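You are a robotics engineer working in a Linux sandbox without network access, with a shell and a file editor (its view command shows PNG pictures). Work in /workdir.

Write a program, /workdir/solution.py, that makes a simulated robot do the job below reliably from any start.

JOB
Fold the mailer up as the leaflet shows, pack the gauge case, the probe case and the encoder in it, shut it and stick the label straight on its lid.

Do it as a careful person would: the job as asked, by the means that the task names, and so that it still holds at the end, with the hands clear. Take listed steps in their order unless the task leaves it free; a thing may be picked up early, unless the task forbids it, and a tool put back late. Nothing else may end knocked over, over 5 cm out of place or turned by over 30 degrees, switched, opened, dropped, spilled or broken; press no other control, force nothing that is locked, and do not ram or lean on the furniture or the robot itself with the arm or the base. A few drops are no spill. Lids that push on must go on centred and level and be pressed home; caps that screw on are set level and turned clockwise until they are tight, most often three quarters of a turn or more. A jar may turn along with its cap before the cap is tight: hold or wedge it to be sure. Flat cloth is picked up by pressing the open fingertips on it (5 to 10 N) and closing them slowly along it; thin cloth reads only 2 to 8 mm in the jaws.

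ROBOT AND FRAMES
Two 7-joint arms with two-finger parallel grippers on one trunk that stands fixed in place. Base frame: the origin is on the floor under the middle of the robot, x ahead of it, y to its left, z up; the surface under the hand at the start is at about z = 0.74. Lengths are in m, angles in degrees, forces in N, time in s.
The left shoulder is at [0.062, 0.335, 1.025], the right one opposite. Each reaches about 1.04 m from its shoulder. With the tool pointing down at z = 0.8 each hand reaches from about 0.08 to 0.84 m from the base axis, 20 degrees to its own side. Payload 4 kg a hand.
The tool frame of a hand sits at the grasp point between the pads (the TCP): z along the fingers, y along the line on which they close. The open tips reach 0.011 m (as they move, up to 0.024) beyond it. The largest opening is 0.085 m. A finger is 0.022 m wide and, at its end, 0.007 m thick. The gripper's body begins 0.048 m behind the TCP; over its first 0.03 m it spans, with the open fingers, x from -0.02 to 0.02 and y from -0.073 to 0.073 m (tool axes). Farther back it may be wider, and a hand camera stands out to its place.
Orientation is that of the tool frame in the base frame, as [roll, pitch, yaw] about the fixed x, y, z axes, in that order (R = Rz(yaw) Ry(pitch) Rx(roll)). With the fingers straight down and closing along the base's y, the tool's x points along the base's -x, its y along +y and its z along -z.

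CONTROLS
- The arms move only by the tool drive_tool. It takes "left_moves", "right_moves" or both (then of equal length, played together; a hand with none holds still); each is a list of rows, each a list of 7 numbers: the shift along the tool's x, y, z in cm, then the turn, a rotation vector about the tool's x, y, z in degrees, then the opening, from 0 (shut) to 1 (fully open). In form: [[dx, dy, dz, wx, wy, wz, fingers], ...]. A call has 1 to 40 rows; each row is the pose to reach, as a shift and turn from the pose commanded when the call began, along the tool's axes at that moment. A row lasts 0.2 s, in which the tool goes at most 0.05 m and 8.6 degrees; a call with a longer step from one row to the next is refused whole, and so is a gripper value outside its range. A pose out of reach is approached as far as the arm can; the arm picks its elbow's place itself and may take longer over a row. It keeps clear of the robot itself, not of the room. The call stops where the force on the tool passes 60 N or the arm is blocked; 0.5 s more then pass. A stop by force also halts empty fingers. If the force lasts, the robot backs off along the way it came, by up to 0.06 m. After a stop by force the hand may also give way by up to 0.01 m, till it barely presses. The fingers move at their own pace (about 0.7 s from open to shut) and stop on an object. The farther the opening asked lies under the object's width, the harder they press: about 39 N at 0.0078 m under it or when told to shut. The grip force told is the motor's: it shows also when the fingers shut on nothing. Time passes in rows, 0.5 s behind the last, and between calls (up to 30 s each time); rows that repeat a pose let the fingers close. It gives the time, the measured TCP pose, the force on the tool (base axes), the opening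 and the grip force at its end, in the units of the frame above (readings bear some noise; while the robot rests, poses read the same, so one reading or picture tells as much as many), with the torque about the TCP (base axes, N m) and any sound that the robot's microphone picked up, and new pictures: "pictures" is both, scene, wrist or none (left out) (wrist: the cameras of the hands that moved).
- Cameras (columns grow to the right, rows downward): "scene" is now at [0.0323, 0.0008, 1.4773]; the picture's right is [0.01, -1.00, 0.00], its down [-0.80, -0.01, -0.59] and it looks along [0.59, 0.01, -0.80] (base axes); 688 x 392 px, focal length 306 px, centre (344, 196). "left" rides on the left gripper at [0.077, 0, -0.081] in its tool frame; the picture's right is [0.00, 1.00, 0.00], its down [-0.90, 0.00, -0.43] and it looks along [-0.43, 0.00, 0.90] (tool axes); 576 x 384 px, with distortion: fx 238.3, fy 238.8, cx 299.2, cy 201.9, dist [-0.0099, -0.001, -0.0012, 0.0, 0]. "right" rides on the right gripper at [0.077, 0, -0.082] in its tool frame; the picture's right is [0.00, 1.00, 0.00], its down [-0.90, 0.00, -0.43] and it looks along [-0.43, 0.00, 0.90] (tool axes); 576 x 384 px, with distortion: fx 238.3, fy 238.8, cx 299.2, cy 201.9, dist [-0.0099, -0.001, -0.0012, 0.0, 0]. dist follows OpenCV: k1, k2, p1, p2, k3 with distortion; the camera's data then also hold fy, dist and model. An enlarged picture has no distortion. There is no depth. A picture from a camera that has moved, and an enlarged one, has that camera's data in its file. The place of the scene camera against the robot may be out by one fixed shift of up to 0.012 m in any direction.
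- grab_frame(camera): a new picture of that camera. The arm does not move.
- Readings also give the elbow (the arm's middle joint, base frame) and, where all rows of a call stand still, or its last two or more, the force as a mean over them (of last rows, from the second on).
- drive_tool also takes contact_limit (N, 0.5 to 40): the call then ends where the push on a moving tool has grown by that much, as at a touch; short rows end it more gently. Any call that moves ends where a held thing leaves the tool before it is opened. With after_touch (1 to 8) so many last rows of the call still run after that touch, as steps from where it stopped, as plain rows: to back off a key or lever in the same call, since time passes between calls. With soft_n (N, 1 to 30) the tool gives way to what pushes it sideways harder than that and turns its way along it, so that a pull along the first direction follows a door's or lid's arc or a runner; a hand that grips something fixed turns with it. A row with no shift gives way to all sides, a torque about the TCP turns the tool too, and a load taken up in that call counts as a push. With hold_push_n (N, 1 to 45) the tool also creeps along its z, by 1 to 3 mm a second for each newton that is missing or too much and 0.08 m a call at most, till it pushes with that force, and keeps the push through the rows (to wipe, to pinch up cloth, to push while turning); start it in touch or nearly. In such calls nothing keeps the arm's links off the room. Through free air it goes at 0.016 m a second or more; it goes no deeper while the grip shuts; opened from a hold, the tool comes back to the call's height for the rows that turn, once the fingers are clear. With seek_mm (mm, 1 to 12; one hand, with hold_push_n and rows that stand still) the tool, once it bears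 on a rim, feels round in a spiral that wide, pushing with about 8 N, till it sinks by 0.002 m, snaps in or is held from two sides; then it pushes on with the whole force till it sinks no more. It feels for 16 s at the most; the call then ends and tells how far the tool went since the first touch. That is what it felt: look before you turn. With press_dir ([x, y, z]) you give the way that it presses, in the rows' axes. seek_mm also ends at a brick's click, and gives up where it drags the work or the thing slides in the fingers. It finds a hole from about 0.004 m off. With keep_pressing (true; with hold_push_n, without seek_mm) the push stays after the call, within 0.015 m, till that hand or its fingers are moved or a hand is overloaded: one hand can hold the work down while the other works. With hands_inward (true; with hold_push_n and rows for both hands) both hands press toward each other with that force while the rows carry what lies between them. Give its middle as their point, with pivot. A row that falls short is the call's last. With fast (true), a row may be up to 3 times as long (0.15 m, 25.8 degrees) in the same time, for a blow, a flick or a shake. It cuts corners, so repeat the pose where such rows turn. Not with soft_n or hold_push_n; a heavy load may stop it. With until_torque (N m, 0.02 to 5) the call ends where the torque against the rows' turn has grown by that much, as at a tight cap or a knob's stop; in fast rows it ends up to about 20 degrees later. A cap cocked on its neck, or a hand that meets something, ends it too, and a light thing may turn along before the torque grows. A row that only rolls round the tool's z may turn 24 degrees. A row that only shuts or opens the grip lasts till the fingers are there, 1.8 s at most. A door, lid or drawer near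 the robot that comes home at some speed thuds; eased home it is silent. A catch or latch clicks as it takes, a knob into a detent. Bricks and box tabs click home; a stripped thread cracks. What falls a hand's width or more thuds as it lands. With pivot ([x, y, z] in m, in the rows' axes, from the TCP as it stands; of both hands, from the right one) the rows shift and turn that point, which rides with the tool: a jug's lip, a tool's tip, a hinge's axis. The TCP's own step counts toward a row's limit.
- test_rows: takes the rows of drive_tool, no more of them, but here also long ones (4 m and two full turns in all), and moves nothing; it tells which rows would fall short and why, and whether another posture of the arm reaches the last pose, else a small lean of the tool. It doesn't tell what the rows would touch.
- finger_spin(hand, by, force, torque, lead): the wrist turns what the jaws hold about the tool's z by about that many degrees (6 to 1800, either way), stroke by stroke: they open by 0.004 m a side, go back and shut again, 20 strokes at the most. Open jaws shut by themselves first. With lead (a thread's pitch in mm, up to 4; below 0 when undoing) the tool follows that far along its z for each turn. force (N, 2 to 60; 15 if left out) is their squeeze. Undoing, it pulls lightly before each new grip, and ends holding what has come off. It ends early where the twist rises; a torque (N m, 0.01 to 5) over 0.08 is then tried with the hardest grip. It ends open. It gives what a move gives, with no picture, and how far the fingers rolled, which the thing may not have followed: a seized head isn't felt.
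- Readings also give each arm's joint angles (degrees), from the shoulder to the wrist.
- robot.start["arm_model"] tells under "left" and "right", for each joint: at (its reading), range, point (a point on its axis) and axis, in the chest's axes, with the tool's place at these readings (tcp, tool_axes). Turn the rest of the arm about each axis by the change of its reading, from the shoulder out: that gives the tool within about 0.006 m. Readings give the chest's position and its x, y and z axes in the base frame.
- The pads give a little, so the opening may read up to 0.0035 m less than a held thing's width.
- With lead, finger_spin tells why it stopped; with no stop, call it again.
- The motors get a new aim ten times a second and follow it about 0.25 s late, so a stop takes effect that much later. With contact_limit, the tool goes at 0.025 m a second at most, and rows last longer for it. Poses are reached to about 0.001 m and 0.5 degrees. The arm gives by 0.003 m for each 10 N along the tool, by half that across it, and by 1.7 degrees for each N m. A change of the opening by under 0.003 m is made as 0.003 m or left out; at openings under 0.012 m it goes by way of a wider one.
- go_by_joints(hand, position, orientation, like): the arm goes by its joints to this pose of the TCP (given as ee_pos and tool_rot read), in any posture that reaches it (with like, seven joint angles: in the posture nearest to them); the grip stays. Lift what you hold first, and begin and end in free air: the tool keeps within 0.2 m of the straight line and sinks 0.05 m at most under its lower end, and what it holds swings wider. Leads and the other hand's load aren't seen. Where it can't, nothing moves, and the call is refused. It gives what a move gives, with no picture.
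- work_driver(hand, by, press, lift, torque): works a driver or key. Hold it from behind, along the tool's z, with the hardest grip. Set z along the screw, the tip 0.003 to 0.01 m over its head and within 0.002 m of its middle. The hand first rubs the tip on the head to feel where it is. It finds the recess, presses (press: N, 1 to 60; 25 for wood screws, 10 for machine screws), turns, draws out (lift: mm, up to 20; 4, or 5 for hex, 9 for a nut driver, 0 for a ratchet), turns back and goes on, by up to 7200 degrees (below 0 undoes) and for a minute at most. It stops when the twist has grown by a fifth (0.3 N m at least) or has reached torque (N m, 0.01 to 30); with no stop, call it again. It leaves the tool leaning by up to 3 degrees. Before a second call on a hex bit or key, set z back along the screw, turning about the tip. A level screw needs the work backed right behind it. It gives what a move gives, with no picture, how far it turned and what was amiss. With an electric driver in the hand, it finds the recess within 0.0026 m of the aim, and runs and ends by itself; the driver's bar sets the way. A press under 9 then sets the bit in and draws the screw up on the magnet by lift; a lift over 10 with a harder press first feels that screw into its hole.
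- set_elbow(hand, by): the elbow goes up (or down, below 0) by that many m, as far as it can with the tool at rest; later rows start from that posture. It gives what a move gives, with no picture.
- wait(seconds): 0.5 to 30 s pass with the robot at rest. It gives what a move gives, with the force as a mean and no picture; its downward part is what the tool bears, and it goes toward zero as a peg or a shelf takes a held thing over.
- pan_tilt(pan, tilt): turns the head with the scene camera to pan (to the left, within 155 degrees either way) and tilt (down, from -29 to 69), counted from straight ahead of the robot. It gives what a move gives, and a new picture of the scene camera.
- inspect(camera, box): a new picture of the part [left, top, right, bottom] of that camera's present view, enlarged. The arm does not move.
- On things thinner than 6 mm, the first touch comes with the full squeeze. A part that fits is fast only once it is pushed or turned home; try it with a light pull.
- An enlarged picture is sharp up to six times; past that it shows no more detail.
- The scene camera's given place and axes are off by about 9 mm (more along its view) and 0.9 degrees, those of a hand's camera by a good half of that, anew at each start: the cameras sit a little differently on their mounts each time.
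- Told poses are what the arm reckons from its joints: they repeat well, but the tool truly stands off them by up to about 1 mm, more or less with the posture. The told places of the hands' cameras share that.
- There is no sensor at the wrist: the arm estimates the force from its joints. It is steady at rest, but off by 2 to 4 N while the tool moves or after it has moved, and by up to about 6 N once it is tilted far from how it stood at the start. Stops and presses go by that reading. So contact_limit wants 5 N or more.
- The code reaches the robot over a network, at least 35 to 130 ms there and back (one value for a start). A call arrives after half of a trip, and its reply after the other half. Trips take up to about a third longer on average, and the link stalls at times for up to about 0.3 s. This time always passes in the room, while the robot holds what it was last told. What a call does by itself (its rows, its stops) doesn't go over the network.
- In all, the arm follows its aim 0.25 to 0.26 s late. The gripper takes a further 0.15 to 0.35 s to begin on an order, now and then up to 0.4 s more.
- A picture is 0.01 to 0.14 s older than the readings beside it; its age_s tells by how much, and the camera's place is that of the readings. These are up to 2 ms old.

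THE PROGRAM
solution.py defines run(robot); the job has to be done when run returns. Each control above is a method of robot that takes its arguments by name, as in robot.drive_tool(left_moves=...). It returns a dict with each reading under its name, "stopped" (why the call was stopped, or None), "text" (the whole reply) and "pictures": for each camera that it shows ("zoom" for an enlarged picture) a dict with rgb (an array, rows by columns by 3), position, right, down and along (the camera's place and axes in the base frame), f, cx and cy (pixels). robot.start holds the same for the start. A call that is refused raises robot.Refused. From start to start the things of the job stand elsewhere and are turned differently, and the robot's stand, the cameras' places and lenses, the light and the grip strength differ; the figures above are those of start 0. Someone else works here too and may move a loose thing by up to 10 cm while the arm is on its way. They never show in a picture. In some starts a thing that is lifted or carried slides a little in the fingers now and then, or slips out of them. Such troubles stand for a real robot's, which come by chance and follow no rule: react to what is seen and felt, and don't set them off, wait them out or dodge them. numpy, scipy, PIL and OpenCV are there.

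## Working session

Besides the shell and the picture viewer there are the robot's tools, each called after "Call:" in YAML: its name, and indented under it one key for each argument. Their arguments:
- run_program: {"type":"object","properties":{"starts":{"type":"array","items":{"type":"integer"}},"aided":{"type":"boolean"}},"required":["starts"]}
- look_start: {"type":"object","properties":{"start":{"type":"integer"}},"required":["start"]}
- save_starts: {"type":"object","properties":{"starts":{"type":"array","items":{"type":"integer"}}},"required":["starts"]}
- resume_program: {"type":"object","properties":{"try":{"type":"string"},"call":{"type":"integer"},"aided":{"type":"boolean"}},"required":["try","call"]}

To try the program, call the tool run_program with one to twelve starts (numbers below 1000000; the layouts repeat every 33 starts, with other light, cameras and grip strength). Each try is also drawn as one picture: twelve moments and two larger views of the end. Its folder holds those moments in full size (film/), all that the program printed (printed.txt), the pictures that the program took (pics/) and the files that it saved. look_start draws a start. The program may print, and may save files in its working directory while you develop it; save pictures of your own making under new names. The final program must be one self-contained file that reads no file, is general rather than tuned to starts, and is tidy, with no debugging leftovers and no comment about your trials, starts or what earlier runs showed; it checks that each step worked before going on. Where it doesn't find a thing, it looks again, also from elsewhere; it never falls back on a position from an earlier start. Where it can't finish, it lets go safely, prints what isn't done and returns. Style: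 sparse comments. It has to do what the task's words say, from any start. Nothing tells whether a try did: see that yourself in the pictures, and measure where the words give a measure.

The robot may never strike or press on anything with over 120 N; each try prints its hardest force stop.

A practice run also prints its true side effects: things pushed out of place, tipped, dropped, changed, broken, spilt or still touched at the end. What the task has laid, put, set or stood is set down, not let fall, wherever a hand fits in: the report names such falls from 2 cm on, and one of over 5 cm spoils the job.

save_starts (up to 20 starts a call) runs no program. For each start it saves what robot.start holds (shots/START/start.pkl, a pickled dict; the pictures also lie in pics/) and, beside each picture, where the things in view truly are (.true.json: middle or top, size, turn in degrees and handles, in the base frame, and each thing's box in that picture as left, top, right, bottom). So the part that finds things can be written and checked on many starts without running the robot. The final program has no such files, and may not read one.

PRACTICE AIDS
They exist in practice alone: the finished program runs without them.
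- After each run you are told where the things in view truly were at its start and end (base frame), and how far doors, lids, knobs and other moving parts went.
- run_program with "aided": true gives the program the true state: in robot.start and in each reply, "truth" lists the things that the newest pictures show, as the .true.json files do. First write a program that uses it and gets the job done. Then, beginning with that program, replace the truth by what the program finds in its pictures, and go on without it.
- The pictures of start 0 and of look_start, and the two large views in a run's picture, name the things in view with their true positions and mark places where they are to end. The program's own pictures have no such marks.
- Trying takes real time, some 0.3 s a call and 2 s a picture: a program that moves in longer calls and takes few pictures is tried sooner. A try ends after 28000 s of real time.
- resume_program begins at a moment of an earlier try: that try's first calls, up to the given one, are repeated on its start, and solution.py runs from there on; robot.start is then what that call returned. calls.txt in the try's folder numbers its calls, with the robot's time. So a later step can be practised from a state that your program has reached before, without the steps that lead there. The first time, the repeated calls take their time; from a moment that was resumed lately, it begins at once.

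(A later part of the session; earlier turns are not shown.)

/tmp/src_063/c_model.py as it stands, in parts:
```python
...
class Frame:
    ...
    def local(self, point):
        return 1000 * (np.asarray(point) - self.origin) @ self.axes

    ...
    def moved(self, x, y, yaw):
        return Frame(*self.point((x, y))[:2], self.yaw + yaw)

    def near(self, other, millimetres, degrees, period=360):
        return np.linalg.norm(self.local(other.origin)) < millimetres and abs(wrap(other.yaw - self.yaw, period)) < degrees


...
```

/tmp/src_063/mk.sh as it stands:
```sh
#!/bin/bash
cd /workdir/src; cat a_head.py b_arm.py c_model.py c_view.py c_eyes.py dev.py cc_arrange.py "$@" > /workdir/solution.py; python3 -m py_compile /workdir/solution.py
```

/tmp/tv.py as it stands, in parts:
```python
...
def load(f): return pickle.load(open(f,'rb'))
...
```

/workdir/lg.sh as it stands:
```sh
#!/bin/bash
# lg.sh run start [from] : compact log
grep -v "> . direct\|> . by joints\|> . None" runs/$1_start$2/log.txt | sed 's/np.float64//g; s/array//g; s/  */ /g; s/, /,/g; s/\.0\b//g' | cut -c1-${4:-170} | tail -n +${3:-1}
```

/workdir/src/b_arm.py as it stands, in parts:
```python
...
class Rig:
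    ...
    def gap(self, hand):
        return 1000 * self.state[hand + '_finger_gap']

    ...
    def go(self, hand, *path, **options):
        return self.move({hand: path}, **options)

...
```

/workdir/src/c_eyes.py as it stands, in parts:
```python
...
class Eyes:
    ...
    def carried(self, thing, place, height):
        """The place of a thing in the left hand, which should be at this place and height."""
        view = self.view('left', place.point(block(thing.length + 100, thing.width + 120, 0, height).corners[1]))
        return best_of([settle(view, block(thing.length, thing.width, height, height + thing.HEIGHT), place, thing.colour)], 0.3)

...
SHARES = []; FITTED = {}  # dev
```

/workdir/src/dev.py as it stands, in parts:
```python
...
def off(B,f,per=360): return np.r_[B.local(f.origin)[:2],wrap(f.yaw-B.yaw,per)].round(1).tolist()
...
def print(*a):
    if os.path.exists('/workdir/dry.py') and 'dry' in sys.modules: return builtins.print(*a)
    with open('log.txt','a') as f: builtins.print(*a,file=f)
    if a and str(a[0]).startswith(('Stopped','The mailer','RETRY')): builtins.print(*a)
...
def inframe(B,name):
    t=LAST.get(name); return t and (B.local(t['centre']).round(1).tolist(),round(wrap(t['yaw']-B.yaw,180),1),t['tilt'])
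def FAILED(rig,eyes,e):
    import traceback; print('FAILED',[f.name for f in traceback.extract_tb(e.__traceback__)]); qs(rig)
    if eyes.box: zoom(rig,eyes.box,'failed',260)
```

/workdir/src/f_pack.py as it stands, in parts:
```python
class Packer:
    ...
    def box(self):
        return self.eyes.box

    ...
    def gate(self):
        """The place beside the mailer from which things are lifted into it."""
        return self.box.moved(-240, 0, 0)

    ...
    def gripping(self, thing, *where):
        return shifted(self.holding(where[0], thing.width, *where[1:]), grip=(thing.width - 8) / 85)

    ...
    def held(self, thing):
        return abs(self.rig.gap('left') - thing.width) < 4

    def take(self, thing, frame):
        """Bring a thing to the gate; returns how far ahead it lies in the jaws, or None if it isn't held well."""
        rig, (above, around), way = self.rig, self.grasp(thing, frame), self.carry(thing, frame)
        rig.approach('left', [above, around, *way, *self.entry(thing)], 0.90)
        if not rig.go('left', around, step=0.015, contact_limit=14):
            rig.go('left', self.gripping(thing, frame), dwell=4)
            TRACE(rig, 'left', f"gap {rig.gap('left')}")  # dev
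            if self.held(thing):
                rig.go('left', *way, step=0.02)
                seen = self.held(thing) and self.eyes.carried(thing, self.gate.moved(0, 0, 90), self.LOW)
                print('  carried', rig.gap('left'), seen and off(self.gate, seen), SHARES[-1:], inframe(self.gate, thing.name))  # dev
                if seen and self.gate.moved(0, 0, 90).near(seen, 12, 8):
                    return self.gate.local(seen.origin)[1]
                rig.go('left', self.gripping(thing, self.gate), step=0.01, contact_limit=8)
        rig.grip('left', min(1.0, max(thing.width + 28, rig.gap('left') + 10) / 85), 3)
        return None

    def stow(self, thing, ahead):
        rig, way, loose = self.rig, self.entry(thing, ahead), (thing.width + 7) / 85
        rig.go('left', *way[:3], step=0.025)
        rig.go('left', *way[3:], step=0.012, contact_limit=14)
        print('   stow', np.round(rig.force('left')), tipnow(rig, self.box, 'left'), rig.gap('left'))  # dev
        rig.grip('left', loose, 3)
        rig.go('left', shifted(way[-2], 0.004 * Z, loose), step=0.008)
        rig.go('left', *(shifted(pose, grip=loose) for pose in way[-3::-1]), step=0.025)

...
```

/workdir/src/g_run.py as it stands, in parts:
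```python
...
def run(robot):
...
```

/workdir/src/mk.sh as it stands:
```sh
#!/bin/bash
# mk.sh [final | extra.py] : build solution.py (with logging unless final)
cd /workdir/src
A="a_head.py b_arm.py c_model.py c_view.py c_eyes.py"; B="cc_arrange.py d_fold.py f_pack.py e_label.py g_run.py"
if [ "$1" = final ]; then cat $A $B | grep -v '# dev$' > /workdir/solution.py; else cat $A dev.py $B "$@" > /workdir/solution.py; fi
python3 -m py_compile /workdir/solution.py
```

Call:
run_program:
  starts: [17,6,4,7]
  aided: true

```text
start 17: the program ran to its end; ended at 1117 s after 503 calls; force stops 0; side effects: none; picture: runs/064_start17/film.png
truly, at the start (base frame, m): mailer middle [0.566, -0.121, 0.741], turned 30.0 degrees; gauge case middle [0.706, 0.352, 0.748], turned -38.0 degrees; mailer inside top [0.564, -0.118, 0.743], turned 30.0 degrees; probe case middle [0.532, 0.289, 0.748], turned -167.0 degrees; encoder middle [0.753, 0.114, 0.748], turned -154.0 degrees; label middle [0.511, -0.48, 0.815], turned -125.0 degrees; mailer left outer wall middle [0.439, -0.195, 0.741], turned to 0.0 degrees (shut 90.0, open 0.0); mailer left front ear middle [0.501, -0.278, 0.741], turned to -0.0 degrees (shut 90.0, open 0.0); mailer tuck flap middle [0.412, 0.143, 0.741], turned to -0.0 degrees (shut 90.0, open 0.0); mailer left wall top middle [0.404, -0.215, 0.741], turned to 0.0 degrees (shut 90.0, open 0.0); mailer front wall middle [0.618, -0.211, 0.741], turned to 0.0 degrees (shut 90.0, open 0.0); mailer right lid wing middle [0.57, 0.121, 0.741], turned to 0.0 degrees (shut 90.0, open 0.0); mailer left inner wall middle [0.369, -0.235, 0.741], turned to 0.0 degrees (shut 90.0, open 0.0); mailer left back ear middle [0.397, -0.1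, 0.741], turned to 0.0 degrees (shut 90.0, open 0.0); mailer lid middle [0.462, 0.057, 0.741], turned to 0.0 degrees (shut 90.0, open 0.0); mailer back wall middle [0.513, -0.031, 0.741], turned to -0.0 degrees (shut 90.0, open 0.0)
truly, at the end (base frame, m): mailer middle [0.437, 0.033, 0.741], turned -89.0 degrees; gauge case middle [0.443, 0.088, 0.751], turned -179.0 degrees; mailer inside top [0.441, 0.033, 0.743], turned -89.0 degrees; probe case middle [0.441, -0.032, 0.751], turned 1.0 degrees; encoder middle [0.437, 0.272, 0.748], turned -180.0 degrees; label middle [0.511, -0.48, 0.815], turned -125.0 degrees; mailer left lid wing middle [0.472, 0.129, 0.881], turned to 93.3 degrees (shut 90.0, open 0.0); mailer left wall top middle [0.436, 0.138, 0.817], turned to 79.1 degrees (shut 90.0, open 0.0); mailer tuck flap middle [0.467, 0.033, 0.955], turned to 73.0 degrees (shut 90.0, open 0.0); label feeder middle [0.538, -0.499, 0.777], turned -125.0 degrees; mailer right lid wing middle [0.475, -0.063, 0.881], turned to 91.3 degrees (shut 90.0, open 0.0); mailer left outer wall middle [0.436, 0.141, 0.779], turned to 89.7 degrees (shut 90.0, open 0.0); mailer left inner wall middle [0.436, 0.134, 0.781], turned to 100.2 degrees (shut 90.0, open 0.0); mailer left front ear middle [0.399, 0.137, 0.778], turned to 89.6 degrees (shut 90.0, open 0.0); mailer lid middle [0.502, 0.034, 0.881], turned to 2.8 degrees (shut 90.0, open 0.0); mailer right wall top middle [0.439, -0.072, 0.817], turned to 77.2 degrees (shut 90.0, open 0.0)
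truly, parts that move: mailer left outer wall turns from 90 (shut) to 0 (open) degrees: 0 at the start, 0 to 90.4 on the way, 89.7 at the end; mailer left front ear turns from 90 (shut) to 0 (open) degrees: -0 at the start, -78 to 168.8 on the way, 89.6 at the end; mailer tuck flap turns from 90 (shut) to 0 (open) degrees: -0 at the start, -0 to 142.3 on the way, 73 at the end; mailer left wall top turns from 90 (shut) to 0 (open) degrees: 0 at the start, 0 to 81.2 on the way, 79.1 at the end; mailer front wall turns from 90 (shut) to 0 (open) degrees: 0 at the start, -0.4 to 161.5 on the way, 89.5 at the end; mailer right lid wing turns from 90 (shut) to 0 (open) degrees: 0 at the start, -0.4 to 172 on the way, 91.3 at the end; mailer left inner wall turns from 90 (shut) to 0 (open) degrees: 0 at the start, -0.1 to 123.9 on the way, 100.2 at the end; mailer left back ear turns from 90 (shut) to 0 (open) degrees: 0 at the start, -78.8 to 172 on the way, 89.6 at the end
Stopped: the encoder could not be packed. Not done: pack the three things, shut the lid, stick the label on.

start 6: the program ran to its end; ended at 999 s after 425 calls; force stops 0; side effects: none; picture: runs/064_start6/film.png
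truly, at the start (base frame, m): mailer middle [0.596, -0.049, 0.741], turned -107.0 degrees; gauge case middle [0.506, 0.299, 0.748], turned -20.0 degrees; mailer inside top [0.6, -0.05, 0.743], turned -107.0 degrees; probe case middle [0.723, 0.468, 0.748], turned -101.0 degrees; encoder middle [0.712, 0.332, 0.748], turned 137.0 degrees; label middle [0.63, -0.369, 0.815], turned -81.0 degrees; mailer right outer wall middle [0.553, -0.189, 0.741], turned to -0.0 degrees (shut 90.0, open 0.0); mailer right front ear middle [0.458, -0.148, 0.741], turned to -0.0 degrees (shut 90.0, open 0.0); mailer right wall top middle [0.541, -0.228, 0.741], turned to 0.0 degrees (shut 90.0, open 0.0); mailer front wall middle [0.497, -0.018, 0.741], turned to 0.0 degrees (shut 90.0, open 0.0); mailer right inner wall middle [0.529, -0.266, 0.741], turned to 0.0 degrees (shut 90.0, open 0.0); mailer right back ear middle [0.654, -0.209, 0.741], turned to 0.0 degrees (shut 90.0, open 0.0); mailer back wall middle [0.696, -0.08, 0.741], turned to -0.0 degrees (shut 90.0, open 0.0); mailer left front ear middle [0.538, 0.11, 0.741], turned to -0.0 degrees (shut 90.0, open 0.0); mailer left inner wall middle [0.664, 0.168, 0.741], turned to 0.0 degrees (shut 90.0, open 0.0); mailer left outer wall middle [0.64, 0.09, 0.741], turned to -0.0 degrees (shut 90.0, open 0.0)
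truly, at the end (base frame, m): mailer middle [0.489, 0.038, 0.741], turned -92.0 degrees; gauge case middle [0.492, 0.094, 0.751], turned 177.0 degrees; mailer inside top [0.493, 0.038, 0.743], turned -92.0 degrees; probe case middle [0.491, -0.028, 0.751], turned 178.0 degrees; encoder middle [0.49, 0.289, 0.748], turned 178.0 degrees; label middle [0.63, -0.369, 0.815], turned -81.0 degrees; mailer left lid wing middle [0.53, 0.133, 0.881], turned to 92.2 degrees (shut 90.0, open 0.0); mailer left wall top middle [0.492, 0.143, 0.817], turned to 78.2 degrees (shut 90.0, open 0.0); mailer tuck flap middle [0.524, 0.037, 0.962], turned to 61.0 degrees (shut 90.0, open 0.0); mailer left front ear middle [0.456, 0.144, 0.778], turned to 89.6 degrees (shut 90.0, open 0.0); mailer right lid wing middle [0.524, -0.058, 0.881], turned to 94.4 degrees (shut 90.0, open 0.0); mailer left outer wall middle [0.492, 0.147, 0.779], turned to 89.7 degrees (shut 90.0, open 0.0); mailer left inner wall middle [0.492, 0.14, 0.781], turned to 101.2 degrees (shut 90.0, open 0.0); label feeder middle [0.663, -0.364, 0.777], turned -81.0 degrees; mailer lid middle [0.555, 0.036, 0.881], turned to 2.0 degrees (shut 90.0, open 0.0); mailer right wall top middle [0.486, -0.067, 0.817], turned to 78.6 degrees (shut 90.0, open 0.0)
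truly, parts that move: mailer right outer wall turns from 90 (shut) to 0 (open) degrees: -0 at the start, -0 to 90.3 on the way, 89.7 at the end; mailer right front ear turns from 90 (shut) to 0 (open) degrees: -0 at the start, -77.4 to 169 on the way, 89.6 at the end; mailer right wall top turns from 90 (shut) to 0 (open) degrees: 0 at the start, 0 to 80.1 on the way, 78.6 at the end; mailer front wall turns from 90 (shut) to 0 (open) degrees: 0 at the start, -1.1 to 161.4 on the way, 89.5 at the end; mailer right inner wall turns from 90 (shut) to 0 (open) degrees: 0 at the start, -0.1 to 109.7 on the way, 100.7 at the end; mailer right back ear turns from 90 (shut) to 0 (open) degrees: 0 at the start, -78.7 to 164.5 on the way, 89.6 at the end; mailer back wall turns from 90 (shut) to 0 (open) degrees: -0 at the start, -0 to 161.8 on the way, 89.1 at the end; mailer left front ear turns from 90 (shut) to 0 (open) degrees: -0 at the start, -77.4 to 172 on the way, 89.6 at the end
Stopped: the encoder could not be packed. Not done: pack the three things, shut the lid, stick the label on.

start 4: the program ran to its end; ended at 1025 s after 431 calls; force stops 0; side effects: none; picture: runs/064_start4/film.png
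truly, at the start (base frame, m): mailer middle [0.53, 0.155, 0.741], turned -86.0 degrees; gauge case middle [0.379, 0.362, 0.748], turned 54.0 degrees; mailer inside top [0.534, 0.155, 0.743], turned -86.0 degrees; probe case middle [0.662, 0.407, 0.748], turned -144.0 degrees; encoder middle [0.495, 0.584, 0.748], turned -109.0 degrees; label middle [0.693, -0.249, 0.815], turned -98.0 degrees; mailer left inner wall middle [0.514, 0.381, 0.741], turned to 0.0 degrees (shut 90.0, open 0.0); mailer left wall top middle [0.517, 0.341, 0.741], turned to 0.0 degrees (shut 90.0, open 0.0); mailer right front ear middle [0.437, 0.013, 0.741], turned to -0.0 degrees (shut 90.0, open 0.0); mailer left outer wall middle [0.52, 0.301, 0.741], turned to 0.0 degrees (shut 90.0, open 0.0); mailer front wall middle [0.427, 0.148, 0.741], turned to 0.0 degrees (shut 90.0, open 0.0); mailer left front ear middle [0.418, 0.282, 0.741], turned to -0.0 degrees (shut 90.0, open 0.0); mailer right outer wall middle [0.541, 0.009, 0.741], turned to 0.0 degrees (shut 90.0, open 0.0); mailer right wall top middle [0.543, -0.031, 0.741], turned to 0.0 degrees (shut 90.0, open 0.0); mailer right inner wall middle [0.546, -0.072, 0.741], turned to 0.0 degrees (shut 90.0, open 0.0); mailer left back ear middle [0.623, 0.297, 0.741], turned to 0.0 degrees (shut 90.0, open 0.0)
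truly, at the end (base frame, m): mailer middle [0.445, 0.036, 0.741], turned -91.0 degrees; gauge case middle [0.449, 0.092, 0.751], turned -2.0 degrees; mailer inside top [0.449, 0.036, 0.743], turned -91.0 degrees; probe case middle [0.444, -0.028, 0.751], turned 179.0 degrees; encoder middle [0.452, 0.278, 0.748], turned 179.0 degrees; label middle [0.693, -0.249, 0.815], turned -98.0 degrees; mailer left lid wing middle [0.485, 0.131, 0.881], turned to 93.9 degrees (shut 90.0, open 0.0); mailer left wall top middle [0.448, 0.142, 0.817], turned to 79.7 degrees (shut 90.0, open 0.0); mailer tuck flap middle [0.477, 0.036, 0.956], turned to 72.0 degrees (shut 90.0, open 0.0); mailer right lid wing middle [0.48, -0.061, 0.881], turned to 91.7 degrees (shut 90.0, open 0.0); mailer left outer wall middle [0.448, 0.145, 0.779], turned to 89.7 degrees (shut 90.0, open 0.0); mailer left front ear middle [0.411, 0.142, 0.778], turned to 89.6 degrees (shut 90.0, open 0.0); mailer left inner wall middle [0.448, 0.138, 0.781], turned to 99.7 degrees (shut 90.0, open 0.0); mailer lid middle [0.511, 0.035, 0.881], turned to 1.5 degrees (shut 90.0, open 0.0); mailer right wall top middle [0.443, -0.069, 0.817], turned to 80.4 degrees (shut 90.0, open 0.0); mailer right outer wall middle [0.443, -0.072, 0.779], turned to 89.7 degrees (shut 90.0, open 0.0)
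truly, parts that move: mailer left inner wall turns from 90 (shut) to 0 (open) degrees: 0 at the start, -0.1 to 123.2 on the way, 99.7 at the end; mailer left wall top turns from 90 (shut) to 0 (open) degrees: 0 at the start, 0 to 82 on the way, 79.7 at the end; mailer right front ear turns from 90 (shut) to 0 (open) degrees: -0 at the start, -78.4 to 169.7 on the way, 89.6 at the end; mailer left outer wall turns from 90 (shut) to 0 (open) degrees: 0 at the start, 0 to 90.4 on the way, 89.7 at the end; mailer front wall turns from 90 (shut) to 0 (open) degrees: 0 at the start, -0.3 to 161.6 on the way, 89.6 at the end; mailer left front ear turns from 90 (shut) to 0 (open) degrees: -0 at the start, -78.4 to 171 on the way, 89.6 at the end; mailer right outer wall turns from 90 (shut) to 0 (open) degrees: 0 at the start, 0 to 90.3 on the way, 89.7 at the end; mailer right wall top turns from 90 (shut) to 0 (open) degrees: 0 at the start, 0 to 81.7 on the way, 80.4 at the end
Stopped: the encoder could not be packed. Not done: pack the three things, shut the lid, stick the label on.

start 7: the program ran to its end; ended at 1050 s after 470 calls; force stops 0; side effects: none; picture: runs/064_start7/film.png
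truly, at the start (base frame, m): mailer middle [0.496, -0.074, 0.741], turned -94.0 degrees; gauge case middle [0.62, 0.312, 0.748], turned 23.0 degrees; mailer inside top [0.5, -0.074, 0.743], turned -94.0 degrees; probe case middle [0.775, 0.29, 0.748], turned -19.0 degrees; encoder middle [0.824, 0.079, 0.748], turned -120.0 degrees; label middle [0.754, -0.329, 0.815], turned -83.0 degrees; mailer right outer wall middle [0.485, -0.22, 0.741], turned to -0.0 degrees (shut 90.0, open 0.0); mailer right wall top middle [0.483, -0.26, 0.741], turned to 0.0 degrees (shut 90.0, open 0.0); mailer right back ear middle [0.589, -0.216, 0.741], turned to 0.0 degrees (shut 90.0, open 0.0); mailer right inner wall middle [0.48, -0.301, 0.741], turned to 0.0 degrees (shut 90.0, open 0.0); mailer right front ear middle [0.384, -0.202, 0.741], turned to -0.0 degrees (shut 90.0, open 0.0); mailer left inner wall middle [0.511, 0.153, 0.741], turned to 0.0 degrees (shut 90.0, open 0.0); mailer back wall middle [0.6, -0.081, 0.741], turned to -0.0 degrees (shut 90.0, open 0.0); mailer left wall top middle [0.509, 0.112, 0.741], turned to 0.0 degrees (shut 90.0, open 0.0); mailer front wall middle [0.392, -0.067, 0.741], turned to 0.0 degrees (shut 90.0, open 0.0); mailer left outer wall middle [0.506, 0.072, 0.741], turned to -0.0 degrees (shut 90.0, open 0.0)
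truly, at the end (base frame, m): label middle [0.496, 0.016, 0.816], turned -91.0 degrees; mailer left wall top middle [0.499, 0.14, 0.817], turned to 78.4 degrees (shut 90.0, open 0.0); mailer left outer wall middle [0.499, 0.143, 0.779], turned to 89.7 degrees (shut 90.0, open 0.0); mailer left inner wall middle [0.499, 0.136, 0.781], turned to 100.9 degrees (shut 90.0, open 0.0); mailer right wall top middle [0.496, -0.07, 0.817], turned to 79.8 degrees (shut 90.0, open 0.0); mailer right outer wall middle [0.496, -0.074, 0.779], turned to 89.7 degrees (shut 90.0, open 0.0); mailer lid middle [0.498, 0.035, 0.814], turned to 91.1 degrees (shut 90.0, open 0.0); mailer right inner wall middle [0.496, -0.066, 0.781], turned to 99.5 degrees (shut 90.0, open 0.0)
truly, parts that move: mailer right outer wall turns from 90 (shut) to 0 (open) degrees: -0 at the start, -0 to 90.4 on the way, 89.7 at the end; mailer right wall top turns from 90 (shut) to 0 (open) degrees: 0 at the start, 0 to 82.8 on the way, 79.8 at the end; mailer right back ear turns from 90 (shut) to 0 (open) degrees: 0 at the start, -78.8 to 166.8 on the way, 89.6 at the end; mailer right inner wall turns from 90 (shut) to 0 (open) degrees: 0 at the start, -0.1 to 124.7 on the way, 99.5 at the end; mailer right front ear turns from 90 (shut) to 0 (open) degrees: -0 at the start, -78.8 to 169.5 on the way, 89.6 at the end; mailer left inner wall turns from 90 (shut) to 0 (open) degrees: 0 at the start, -0.1 to 123.7 on the way, 100.9 at the end; mailer back wall turns from 90 (shut) to 0 (open) degrees: -0 at the start, -0 to 162 on the way, 91 at the end; mailer left wall top turns from 90 (shut) to 0 (open) degrees: 0 at the start, 0 to 80.9 on the way, 78.4 at the end
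The mailer is folded, packed, shut and labelled.
```

```bash
cd /workdir; for s in 17 6 4; do echo == $s; ./lg.sh 064 $s | grep -A100 "tuck flap" | grep -v "^ [0-9]* pack\|> l \[" | tail -n +3 | head -24 | cut -c1-130; done; echo == 7;  ./lg.sh 064 7 | grep -A100 "tuck flap" | cut -c1-150
```

```text
== 17
 52 tuck flap [((0.66),14)] e[0.5,1,0] t823 L[2,0,26] [0.438,0.032] -89 liw=100 lwt=79 lid=3 riw=102 tf=73
 thing [5.5,-4.4,-1.3] [0.68 0.365]
 thing [4.8,-0.2,-0.6] [0.45 0.319]
 > l gap 49.9 
 carried 49.9 [-0.2,1.8,87.9] [0.33] ([-0.6,4.8,36],(-89.7),0)
 stow [ 2. -2. -0.] [-55.7,1.3,17.5] 49.9
 packed 0 46 ([-56.6,5.6,11],(-89.7),0)
 thing [-1.7,4.2,-0.6] [0.533 0.395]
 > l gap 36.1 
 carried 36.1 [1.8,4.1,89.5] [0.51] ([0.5,3.4,36],(89.4),1)
 stow [ 1. -0. 2.] [63,-0.9,16] 36.1
 packed 46 78 ([63.5,2.2,11],(-89.6),0)
 thing [2.6,3.7,2.3] [0.608 0.34 ]
 > l gap 40 
 carried 40 None [0.17] ([-1.6,-4.4,37],(-89.6),0)
 thing [-3.8,-3.1,0.1] [0.427 0.27 ]
 thing [2,-3.1,0.1] [0.431 0.286]
 > l gap 40.5 
 carried 40.5 None [0.24] ([0.5,3.5,36],(89.4),0)
 thing [0.3,2.2,0.2] [0.439 0.268]
 thing [0,2.3,0.3] [0.44 0.285]
 > l gap 40 
 carried 40 None [0.16] ([-0.5,-0.5,36],(-89.6),0)
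 > l stopped in row 3 (left hand): CONTACT ([-0,0,1],[1,1,1])
== 6
 thing [-0.2,-2.4,0.7] [0.583 0.375]
 > l gap 50.2 
 > l stopped in row 10 (left hand): the held thing left the tool ([2,0,-0],[2,0,1])
 carried 42.6 False [0.52] ([-102.2,87.5,8],(71.4),0)
 thing [1.7,-3,-0.3] [0.564 0.353]
 > l gap 50.2 
 carried 50.2 [1.2,0.9,90.3] [0.54] ([-1,1,36],(-89.6),0)
 stow [ 1. -2. 2.] [-55.7,1.2,18.3] 50.2
 packed 0 33 ([-57,2.6,11],(88.4),0)
 thing [5.6,-2.8,0.4] [0.719 0.463]
 > l gap 36.1 
 carried 36.1 [-0.5,4.5,92.1] [0.44] ([-1.2,4.3,36],(-89.6),0)
 stow [-2. 0. 8.] [63.1,0,20.3] 36.1
 packed 33 67 ([64.9,4.7,11],(89.4),0)
 thing [-6.7,5.1,-4.5] [0.692 0.351]
 > l gap 39.9 
 carried 39.9 None [0.24] ([-0.1,7.8,36],(-89.5),0)
 thing [-1.2,-3.6,1] [0.501 0.274]
 > l gap 39.9 
 > l stopped in row 26 (left hand): the held thing left the tool ([-0,-1,-1],[1,-2,-1])
 carried 29.3 False [0.53] ([-1.1,7.8,8],(-89.5),0)
 > l stopped in row 3 (left hand): CONTACT ([0,-0,14],[0,-1,6])
 thing [4.3,2.6,1.2] [0.492 0.268]
 thing [-2,2.8,-1.2] [0.497 0.296]
== 4
 thing [0,-0.9,-0.2] [0.379 0.419]
 > l gap 49.9 
 carried 49.9 [2.2,-3.1,89.4] [0.52] ([0.9,-1.2,32],(89.4),0)
 stow [-2. -0. 8.] [-53.9,5.7,21.5] 49.9
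 packed 1 49 ([-55.1,3.3,11],(89.4),0)
 thing [0.2,0.9,-0.5] [0.662 0.406]
 > l gap 35.9 
 carried 35.9 [0.3,1.2,89.2] [0.52] ([-0.1,0.6,37],(89.5),0)
 stow [0. 3. 6.] [63.7,1.5,19.6] 35.9
 packed 49 90 ([65,1.3,11],(-89.5),0)
 thing [4.3,1.1,-1.2] [0.495 0.58 ]
 > l gap 40 
 carried 40 None [0.25] ([1.7,5.6,38],(-89.5),0)
 thing [-4.8,2,0.5] [0.462 0.274]
 > l gap 40 
 carried 40 None [0.3] ([-0.2,4.5,36],(-89.5),0)
 thing [0.6,-1.8,-0.1] [0.456 0.275]
 > l gap 40 
 > l stopped in row 5 (left hand): the held thing left the tool ([1,1,0],[1,0,1])
 carried 32.5 False [0.58] ([-0.2,4.5,8],(-89.5),0)
 > l stopped in row 15 (left hand): CONTACT ([8,-3,14],[0,1,1])
 thing [0.9,-1.6,-0.3] [0.452 0.271]
 thing [0.4,-2.3,-1.1] [0.45 0.296]
 > l gap 40 
== 7
 47 tuck flap [((0.79),6898)] e[-0.9,0.7,-0.1] t708 L[-2,3,29] [0.499,0.036] -90 liw=101 lwt=79 riw=99 tf=49
 48 tuck flap [((0.49),260)] e[-0.9,0,-0.1] t726 L[-2,2,29] [0.499,0.036] -90 liw=101 lwt=79 riw=99 tf=73
 49 pack [((0.68),0)] e[-0.4,0,-0.3] t736 [0.499,0.036] -90 liw=101 llw=92 lwt=79 rlw=94 rwt=80 tf=73
 thing [1.5,-2.9,-0.6] [0.515 0.409]
 > l [0.5 0.1] 
 > l gap 50 
 carried 50 [0.4,3.2,89.7] [0.54] ([1.7,1.4,37],(90),0)
 stow [0. 1. 6.] [-53.8,0.1,21.1] 50
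 packed 1 39 ([-54.3,2.2,11],(90),0)
 55 pack [((0.86),0)] e[-0.5,0.2,-0.3] t775 [0.499,0.036] -90 liw=101 llw=92 lwt=79 rlw=94 rwt=80 tf=73
 thing [2.6,-2.9,-0] [0.66 0.41]
 > l [0.2 3.8] 
 > l gap 36 
 carried 36 [0.1,4,89.6] [0.49] ([0.8,2.4,36],(89.9),0)
 stow [ 0. 1. -2.] [64.7,-1.3,14.6] 36
 packed 39 70 ([64.8,0.9,11],(-89.1),0)
 61 pack [((0.84),0)] e[-0.4,-0,-0.3] t812 [0.499,0.036] -90 liw=101 llw=92 lwt=79 rlw=94 rwt=80 tf=73
 thing [3.2,1.2,1.1] [0.761 0.36 ]
 > l [0.1] 
 > l gap 40.099999999999994 
 carried 40.099999999999994 None [0.26] ([0.7,5.4,37],(89.9),0)
 thing [0.5,1.5,0.2] [0.504 0.275]
 > l [0.1 0.1] 
 > l gap 40.099999999999994 
 > l stopped in row 14 (left hand): the held thing left the tool ([0,0,0],[-1,-1,0])
 carried 28.9 False [0.53] ([0.7,6.4,8],(89.9),0)
 > l stopped in row 10 (left hand): CONTACT ([4,-3,14],[-4,2,3])
 thing [-6.1,-1.3,0.1] [0.504 0.27 ]
 thing [-6.2,-1.6,1] [0.505 0.299]
 > l [0.1 7.4] 
 > l gap 40.099999999999994 
 carried 40.099999999999994 [0.7,1.4,93.3] [0.31] ([0.7,8.4,36],(89.9),0)
 stow [0. 2. 0.] [7.6,3.1,10.1] 40.099999999999994
 packed 71 92 ([8.7,10.2,11],(89.9),0)
 74 pack [((0.93),0)] e[-0.4,0.2,-0.2] t914 [0.499,0.036] -90 liw=101 llw=92 lwt=79 rlw=94 rwt=80 tf=73
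 75 lid [((0.63),16881)] e[-0.4,0.1,0] t953 [0.498,0.035] -90 liw=101 llw=92 lwt=79 lid=91 rlw=94 rwt=80 tf=89
 lid angle 90 [((0.97),[-0.9,-0.5,-0.4],[25652,25351,24697,23437])]
label [-0.8,0.1,-0.3]
 > r ((0.1),0,1,45,5) 
 in g 40.5 [1,-1,1] [32,-25,66] ([1,0,75],0,0,[0.814,0.816])
 shut g 0.3 [2,2,2] [32,-23,82] ([1,0,87],0,0,[0.814,0.839])
 peeled g 0.3 [2,-1,0] [32,-24,192] ([1,-12,169],5,57,[0.865,0.953])
 sloping [-2.2,1.1,-0.1] [0.66] ([-0.3,1.3,100],(0.3),20)
 laid g 0.3 [3,1,2] [32,-25,85] ([0,-1,90],-360,2,[0.817,0.843])
 81 stick [((0.47),0)] e[-1,0.2,-0.4] t1042 [0.497,0.035] -91 liw=101 llw=92 lwt=78 lid=91 riw=100 rlw=94 rwt=80
 stuck [-0.9,0.8,-0.6] [1] ([0,-1.2,76],(0.2),2)
The mailer is folded,packed,shut and labelled.
```

```bash
cd /workdir; cat > /tmp/mont.py <<'E'
import pickle,cv2,numpy as np,sys,glob
# mont.py tag out run... : montage of saved pictures with a tag
tag=sys.argv[1]; ims=[]; n=int(sys.argv[2])
for r in sys.argv[3:]:
    k=0
    for f in sorted(glob.glob(f'/workdir/runs/{r}/d*.pkl')):
        d=pickle.load(open(f,'rb'))
        if d['tag']==tag and k<n:
            im=cv2.resize(d['zoom']['rgb'],(480,320)); cv2.putText(im,r+' '+f[-7:-4],(5,20),0,.6,(255,0,0),2); ims.append(im); k+=1
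while len(ims)%3: ims.append(0*ims[0])
cv2.imwrite('/tmp/a.png',np.vstack([np.hstack(ims[i:i+3]) for i in range(0,len(ims),3)])[...,::-1])
E
python3 /tmp/mont.py carried 3 064_start17 064_start6 064_start7
```

```text
(no output)
```

View /tmp/a.png

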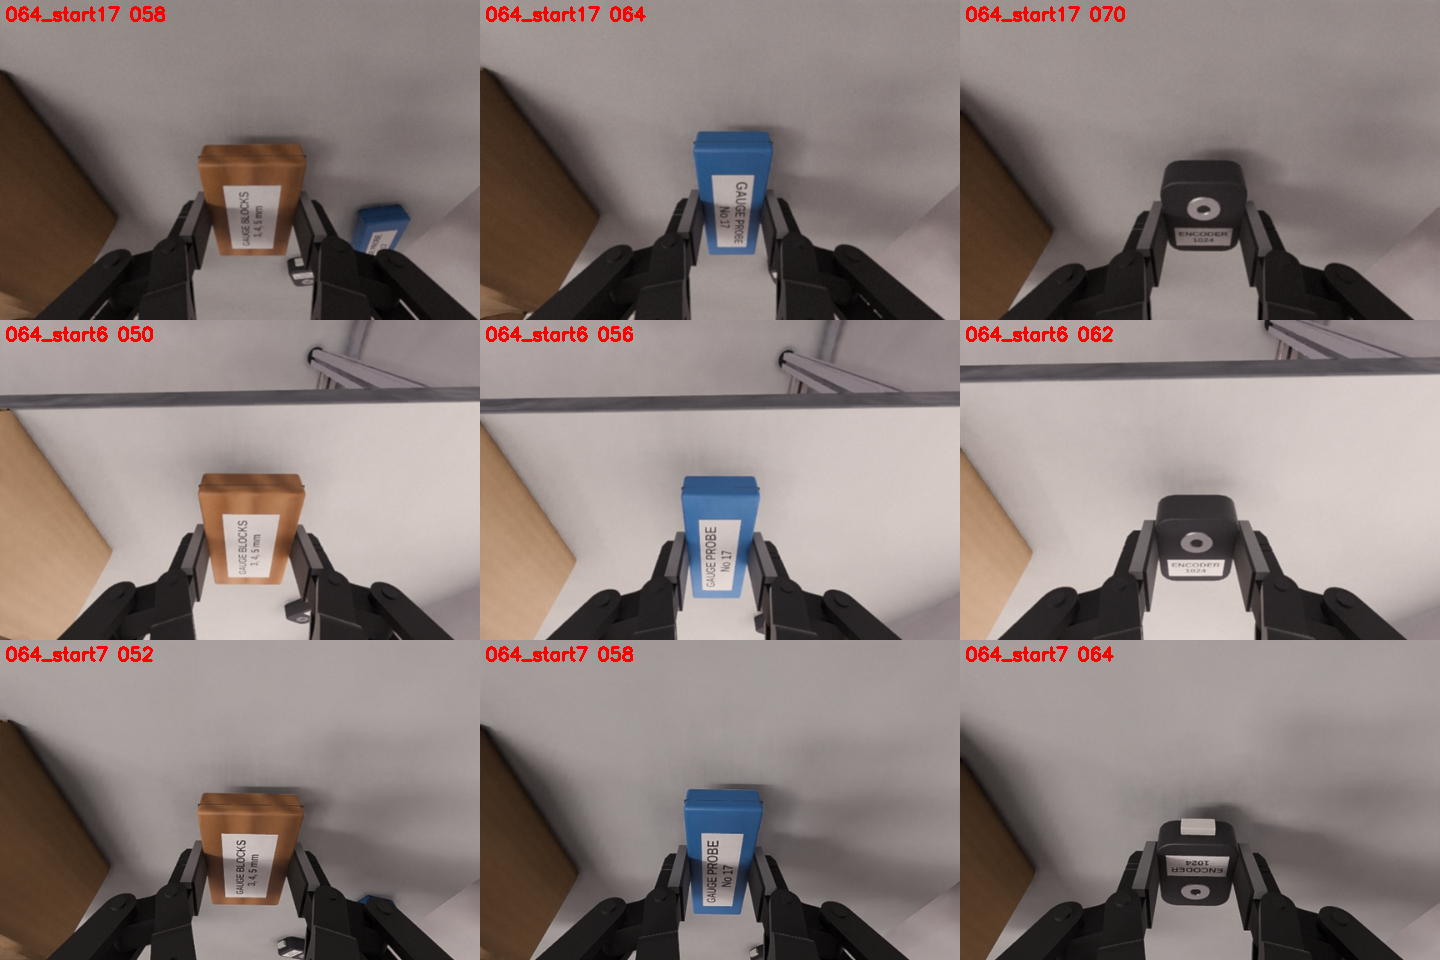

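```bash
cd /workdir/src && cat > /tmp/sub.py <<'E'
def sub(f,a,b,n=1):
    f='/workdir/src/'+f; s=open(f).read(); assert s.count(a)>=1,(f,a); open(f,'w').write(s.replace(a,b) if n==0 else s.replace(a,b,n))
E
python3 - <<'E'
import sys; sys.path.insert(0,'/tmp'); from sub import sub
sub('f_pack.py',"""            if self.held(thing):
                rig.go('left', *way, step=0.02)
                seen = self.held(thing) and self.eyes.carried(thing, self.gate.moved(0, 0, 90), self.LOW)
                print('  carried', rig.gap('left'), seen and off(self.gate, seen), SHARES[-1:], inframe(self.gate, thing.name))  # dev
                if seen and self.gate.moved(0, 0, 90).near(seen, 12, 8):
                    return self.gate.local(seen.origin)[1]
                rig.go('left', self.gripping(thing, self.gate), step=0.01, contact_limit=8)
""","""            if self.held(thing):
                rig.go('left', *way, step=0.02)
            if self.held(thing):
                expected = self.gate.moved(0, 0, 90)
                seen = self.eyes.carried(thing, expected, self.LOW) or expected
                print('  carried', rig.gap('left'), off(self.gate, seen), SHARES[-1:], inframe(self.gate, thing.name))  # dev
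                if expected.near(seen, 12, 8):
                    return self.gate.local(seen.origin)[1]
                rig.go('left', self.gripping(thing, self.gate), step=0.01, contact_limit=8)
""")
sub('f_pack.py',"self.box.moved(-240, 0, 0)","self.box.moved(-255, 0, 0)")
sub('f_pack.py',"""        rig.go('left', *way[:3], step=0.025)
        rig.go('left', *way[3:], step=0.012, contact_limit=14)
""","""        rig.go('left', *way[:-2], step=0.025)
        rig.go('left', *way[-2:], step=0.012, contact_limit=14)
""")
sub('c_eyes.py',"place, thing.colour)], 0.3)","place, thing.colour)], 0.32)")
sub('c_eyes.py',"""The place of a thing in the left hand, which should be at this place and height.""","""The place of a thing that the left hand carries at about this place and height, if its outline shows.""")
E
./mk.sh; cd ..; cat > sm.sh <<'E'
#!/bin/bash
# sm.sh run : only the notable log lines of each start
for d in /workdir/runs/$1_start*; do s=${d##*start}; echo "== $s"; /workdir/lg.sh $1 $s 1 ${2:-150} | grep -E "RETRY|FAILED|Stopped|stopped|refused|missed|latch| tip |carried|packed|stuck|sloping|lid angle|^label|> r \(\(|The mailer|gap [0-9]" | grep -v "> l gap [345][0-9]\|row 1[123] (.* hand): the held" | tr '\n' '|' | sed 's/| */| /g; s/stopped in //g'; echo; done
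E
chmod +x sm.sh; ./sm.sh 064 | cut -c1-700
```

```text
== 17
 > r travel missed ([2,25,-10],[-0,-0,1])| back tip 18.6 [ 5. -2. 41.]| front tip 37.2 [-8. 3. 21.]| front tip 23.7 [ 4. -1. 23.]| latch 0 0 [106.3,1.2,6.7] 9.2 [-1. -6. 53.]| latch -3 2 [106.5,0.7,6.5] 10.3 [-1. -6. 35.]| > l row 2 (left hand): the held thing left the tool ([-0,-1,4],[1,-0,-1])| latch 0 2 [-106.5,-0,5.3] 9.2 [-0. 2. 44.]| > r travel missed ([20,1,-2],[-0,-2,-2])| carried 49.9 [-0.2,1.8,87.9] [0.33] ([-0.6,4.8,36],(-89.7),0)| packed 0 46 ([-56.6,5.6,11],(-89.7),0)| carried 36.1 [1.8,4.1,89.5] [0.51] ([0.5,3.4,36],(89.4),1)| packed 46 78 ([63.5,2.2,11],(-89.6),0)| carried 40 None [0.17] ([-1.6,-4.4,37],(-89.6),0)| carried 40.5 None [0.24] ([0.5,3.5,36],(89.4),0)| carried 40 N
== 4
 > r travel missed ([0,23,-8],[-0,0,-0])| back tip 19.9 [ 3. 2. 41.]| front tip 36.6 [-7. 7. 22.]| front tip 23.8 [ 4. 2. 24.]| > r row 2 (right hand): the held thing left the tool ([3,0,4],[-1,-1,1])| latch 0 2 [106.7,3.7,6] 9.1 [-1. -8. 35.]| > l row 2 (left hand): the held thing left the tool ([-1,0,4],[0,1,-1])| latch 0 2 [-107.5,-0.8,5.6] 9.1 [-3. 5. 50.]| carried 49.9 [2.2,-3.1,89.4] [0.52] ([0.9,-1.2,32],(89.4),0)| packed 1 49 ([-55.1,3.3,11],(89.4),0)| carried 35.9 [0.3,1.2,89.2] [0.52] ([-0.1,0.6,37],(89.5),0)| packed 49 90 ([65,1.3,11],(-89.5),0)| carried 40 None [0.25] ([1.7,5.6,38],(-89.5),0)| carried 40 None [0.3] ([-0.2,4.5,36],(-89.5),0)| > l row 5 (left hand): the held thing 
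== 6
 back tip 19.3 [ 4. 3. 39.]| front tip 37.2 [-10. 5. 23.]| front tip 22 [ 2. -1. 23.]| latch 0 2 [104.8,1.5,7.8] 9.1 [-2. -4. 24.]| latch 0 2 [-108.3,0.2,5.7] 9.5 [-2. 8. 43.]| > l row 10 (left hand): the held thing left the tool ([2,0,-0],[2,0,1])| carried 42.6 False [0.52] ([-102.2,87.5,8],(71.4),0)| carried 50.2 [1.2,0.9,90.3] [0.54] ([-1,1,36],(-89.6),0)| packed 0 33 ([-57,2.6,11],(88.4),0)| carried 36.1 [-0.5,4.5,92.1] [0.44] ([-1.2,4.3,36],(-89.6),0)| packed 33 67 ([64.9,4.7,11],(89.4),0)| carried 39.9 None [0.24] ([-0.1,7.8,36],(-89.5),0)| > l row 26 (left hand): the held thing left the tool ([-0,-1,-1],[1,-2,-1])| carried 29.3 False [0.53] ([-1.1,7.8,8],(-89.5),0)| > l row 3 (left ha
== 7
 back tip 19.5 [ 4. 1. 38.]| front tip 37 [-7. 5. 22.]| front tip 23.3 [ 5. 1. 24.]| > r row 2 (right hand): the held thing left the tool ([0,1,4],[-0,-0,-1])| latch 0 2 [106.3,0.6,5.1] 9.2 [-1. -7. 51.]| latch 0 2 [-105.6,1.7,5.8] 9.2 [-1. 2. 45.]| carried 50 [0.4,3.2,89.7] [0.54] ([1.7,1.4,37],(90),0)| packed 1 39 ([-54.3,2.2,11],(90),0)| carried 36 [0.1,4,89.6] [0.49] ([0.8,2.4,36],(89.9),0)| packed 39 70 ([64.8,0.9,11],(-89.1),0)| carried 40.099999999999994 None [0.26] ([0.7,5.4,37],(89.9),0)| > l row 14 (left hand): the held thing left the tool ([0,0,0],[-1,-1,0])| carried 28.9 False [0.53] ([0.7,6.4,8],(89.9),0)| > l row 10 (left hand): CONTACT ([4,-3,14],[-4,2,3])| carried 40.09999999
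```

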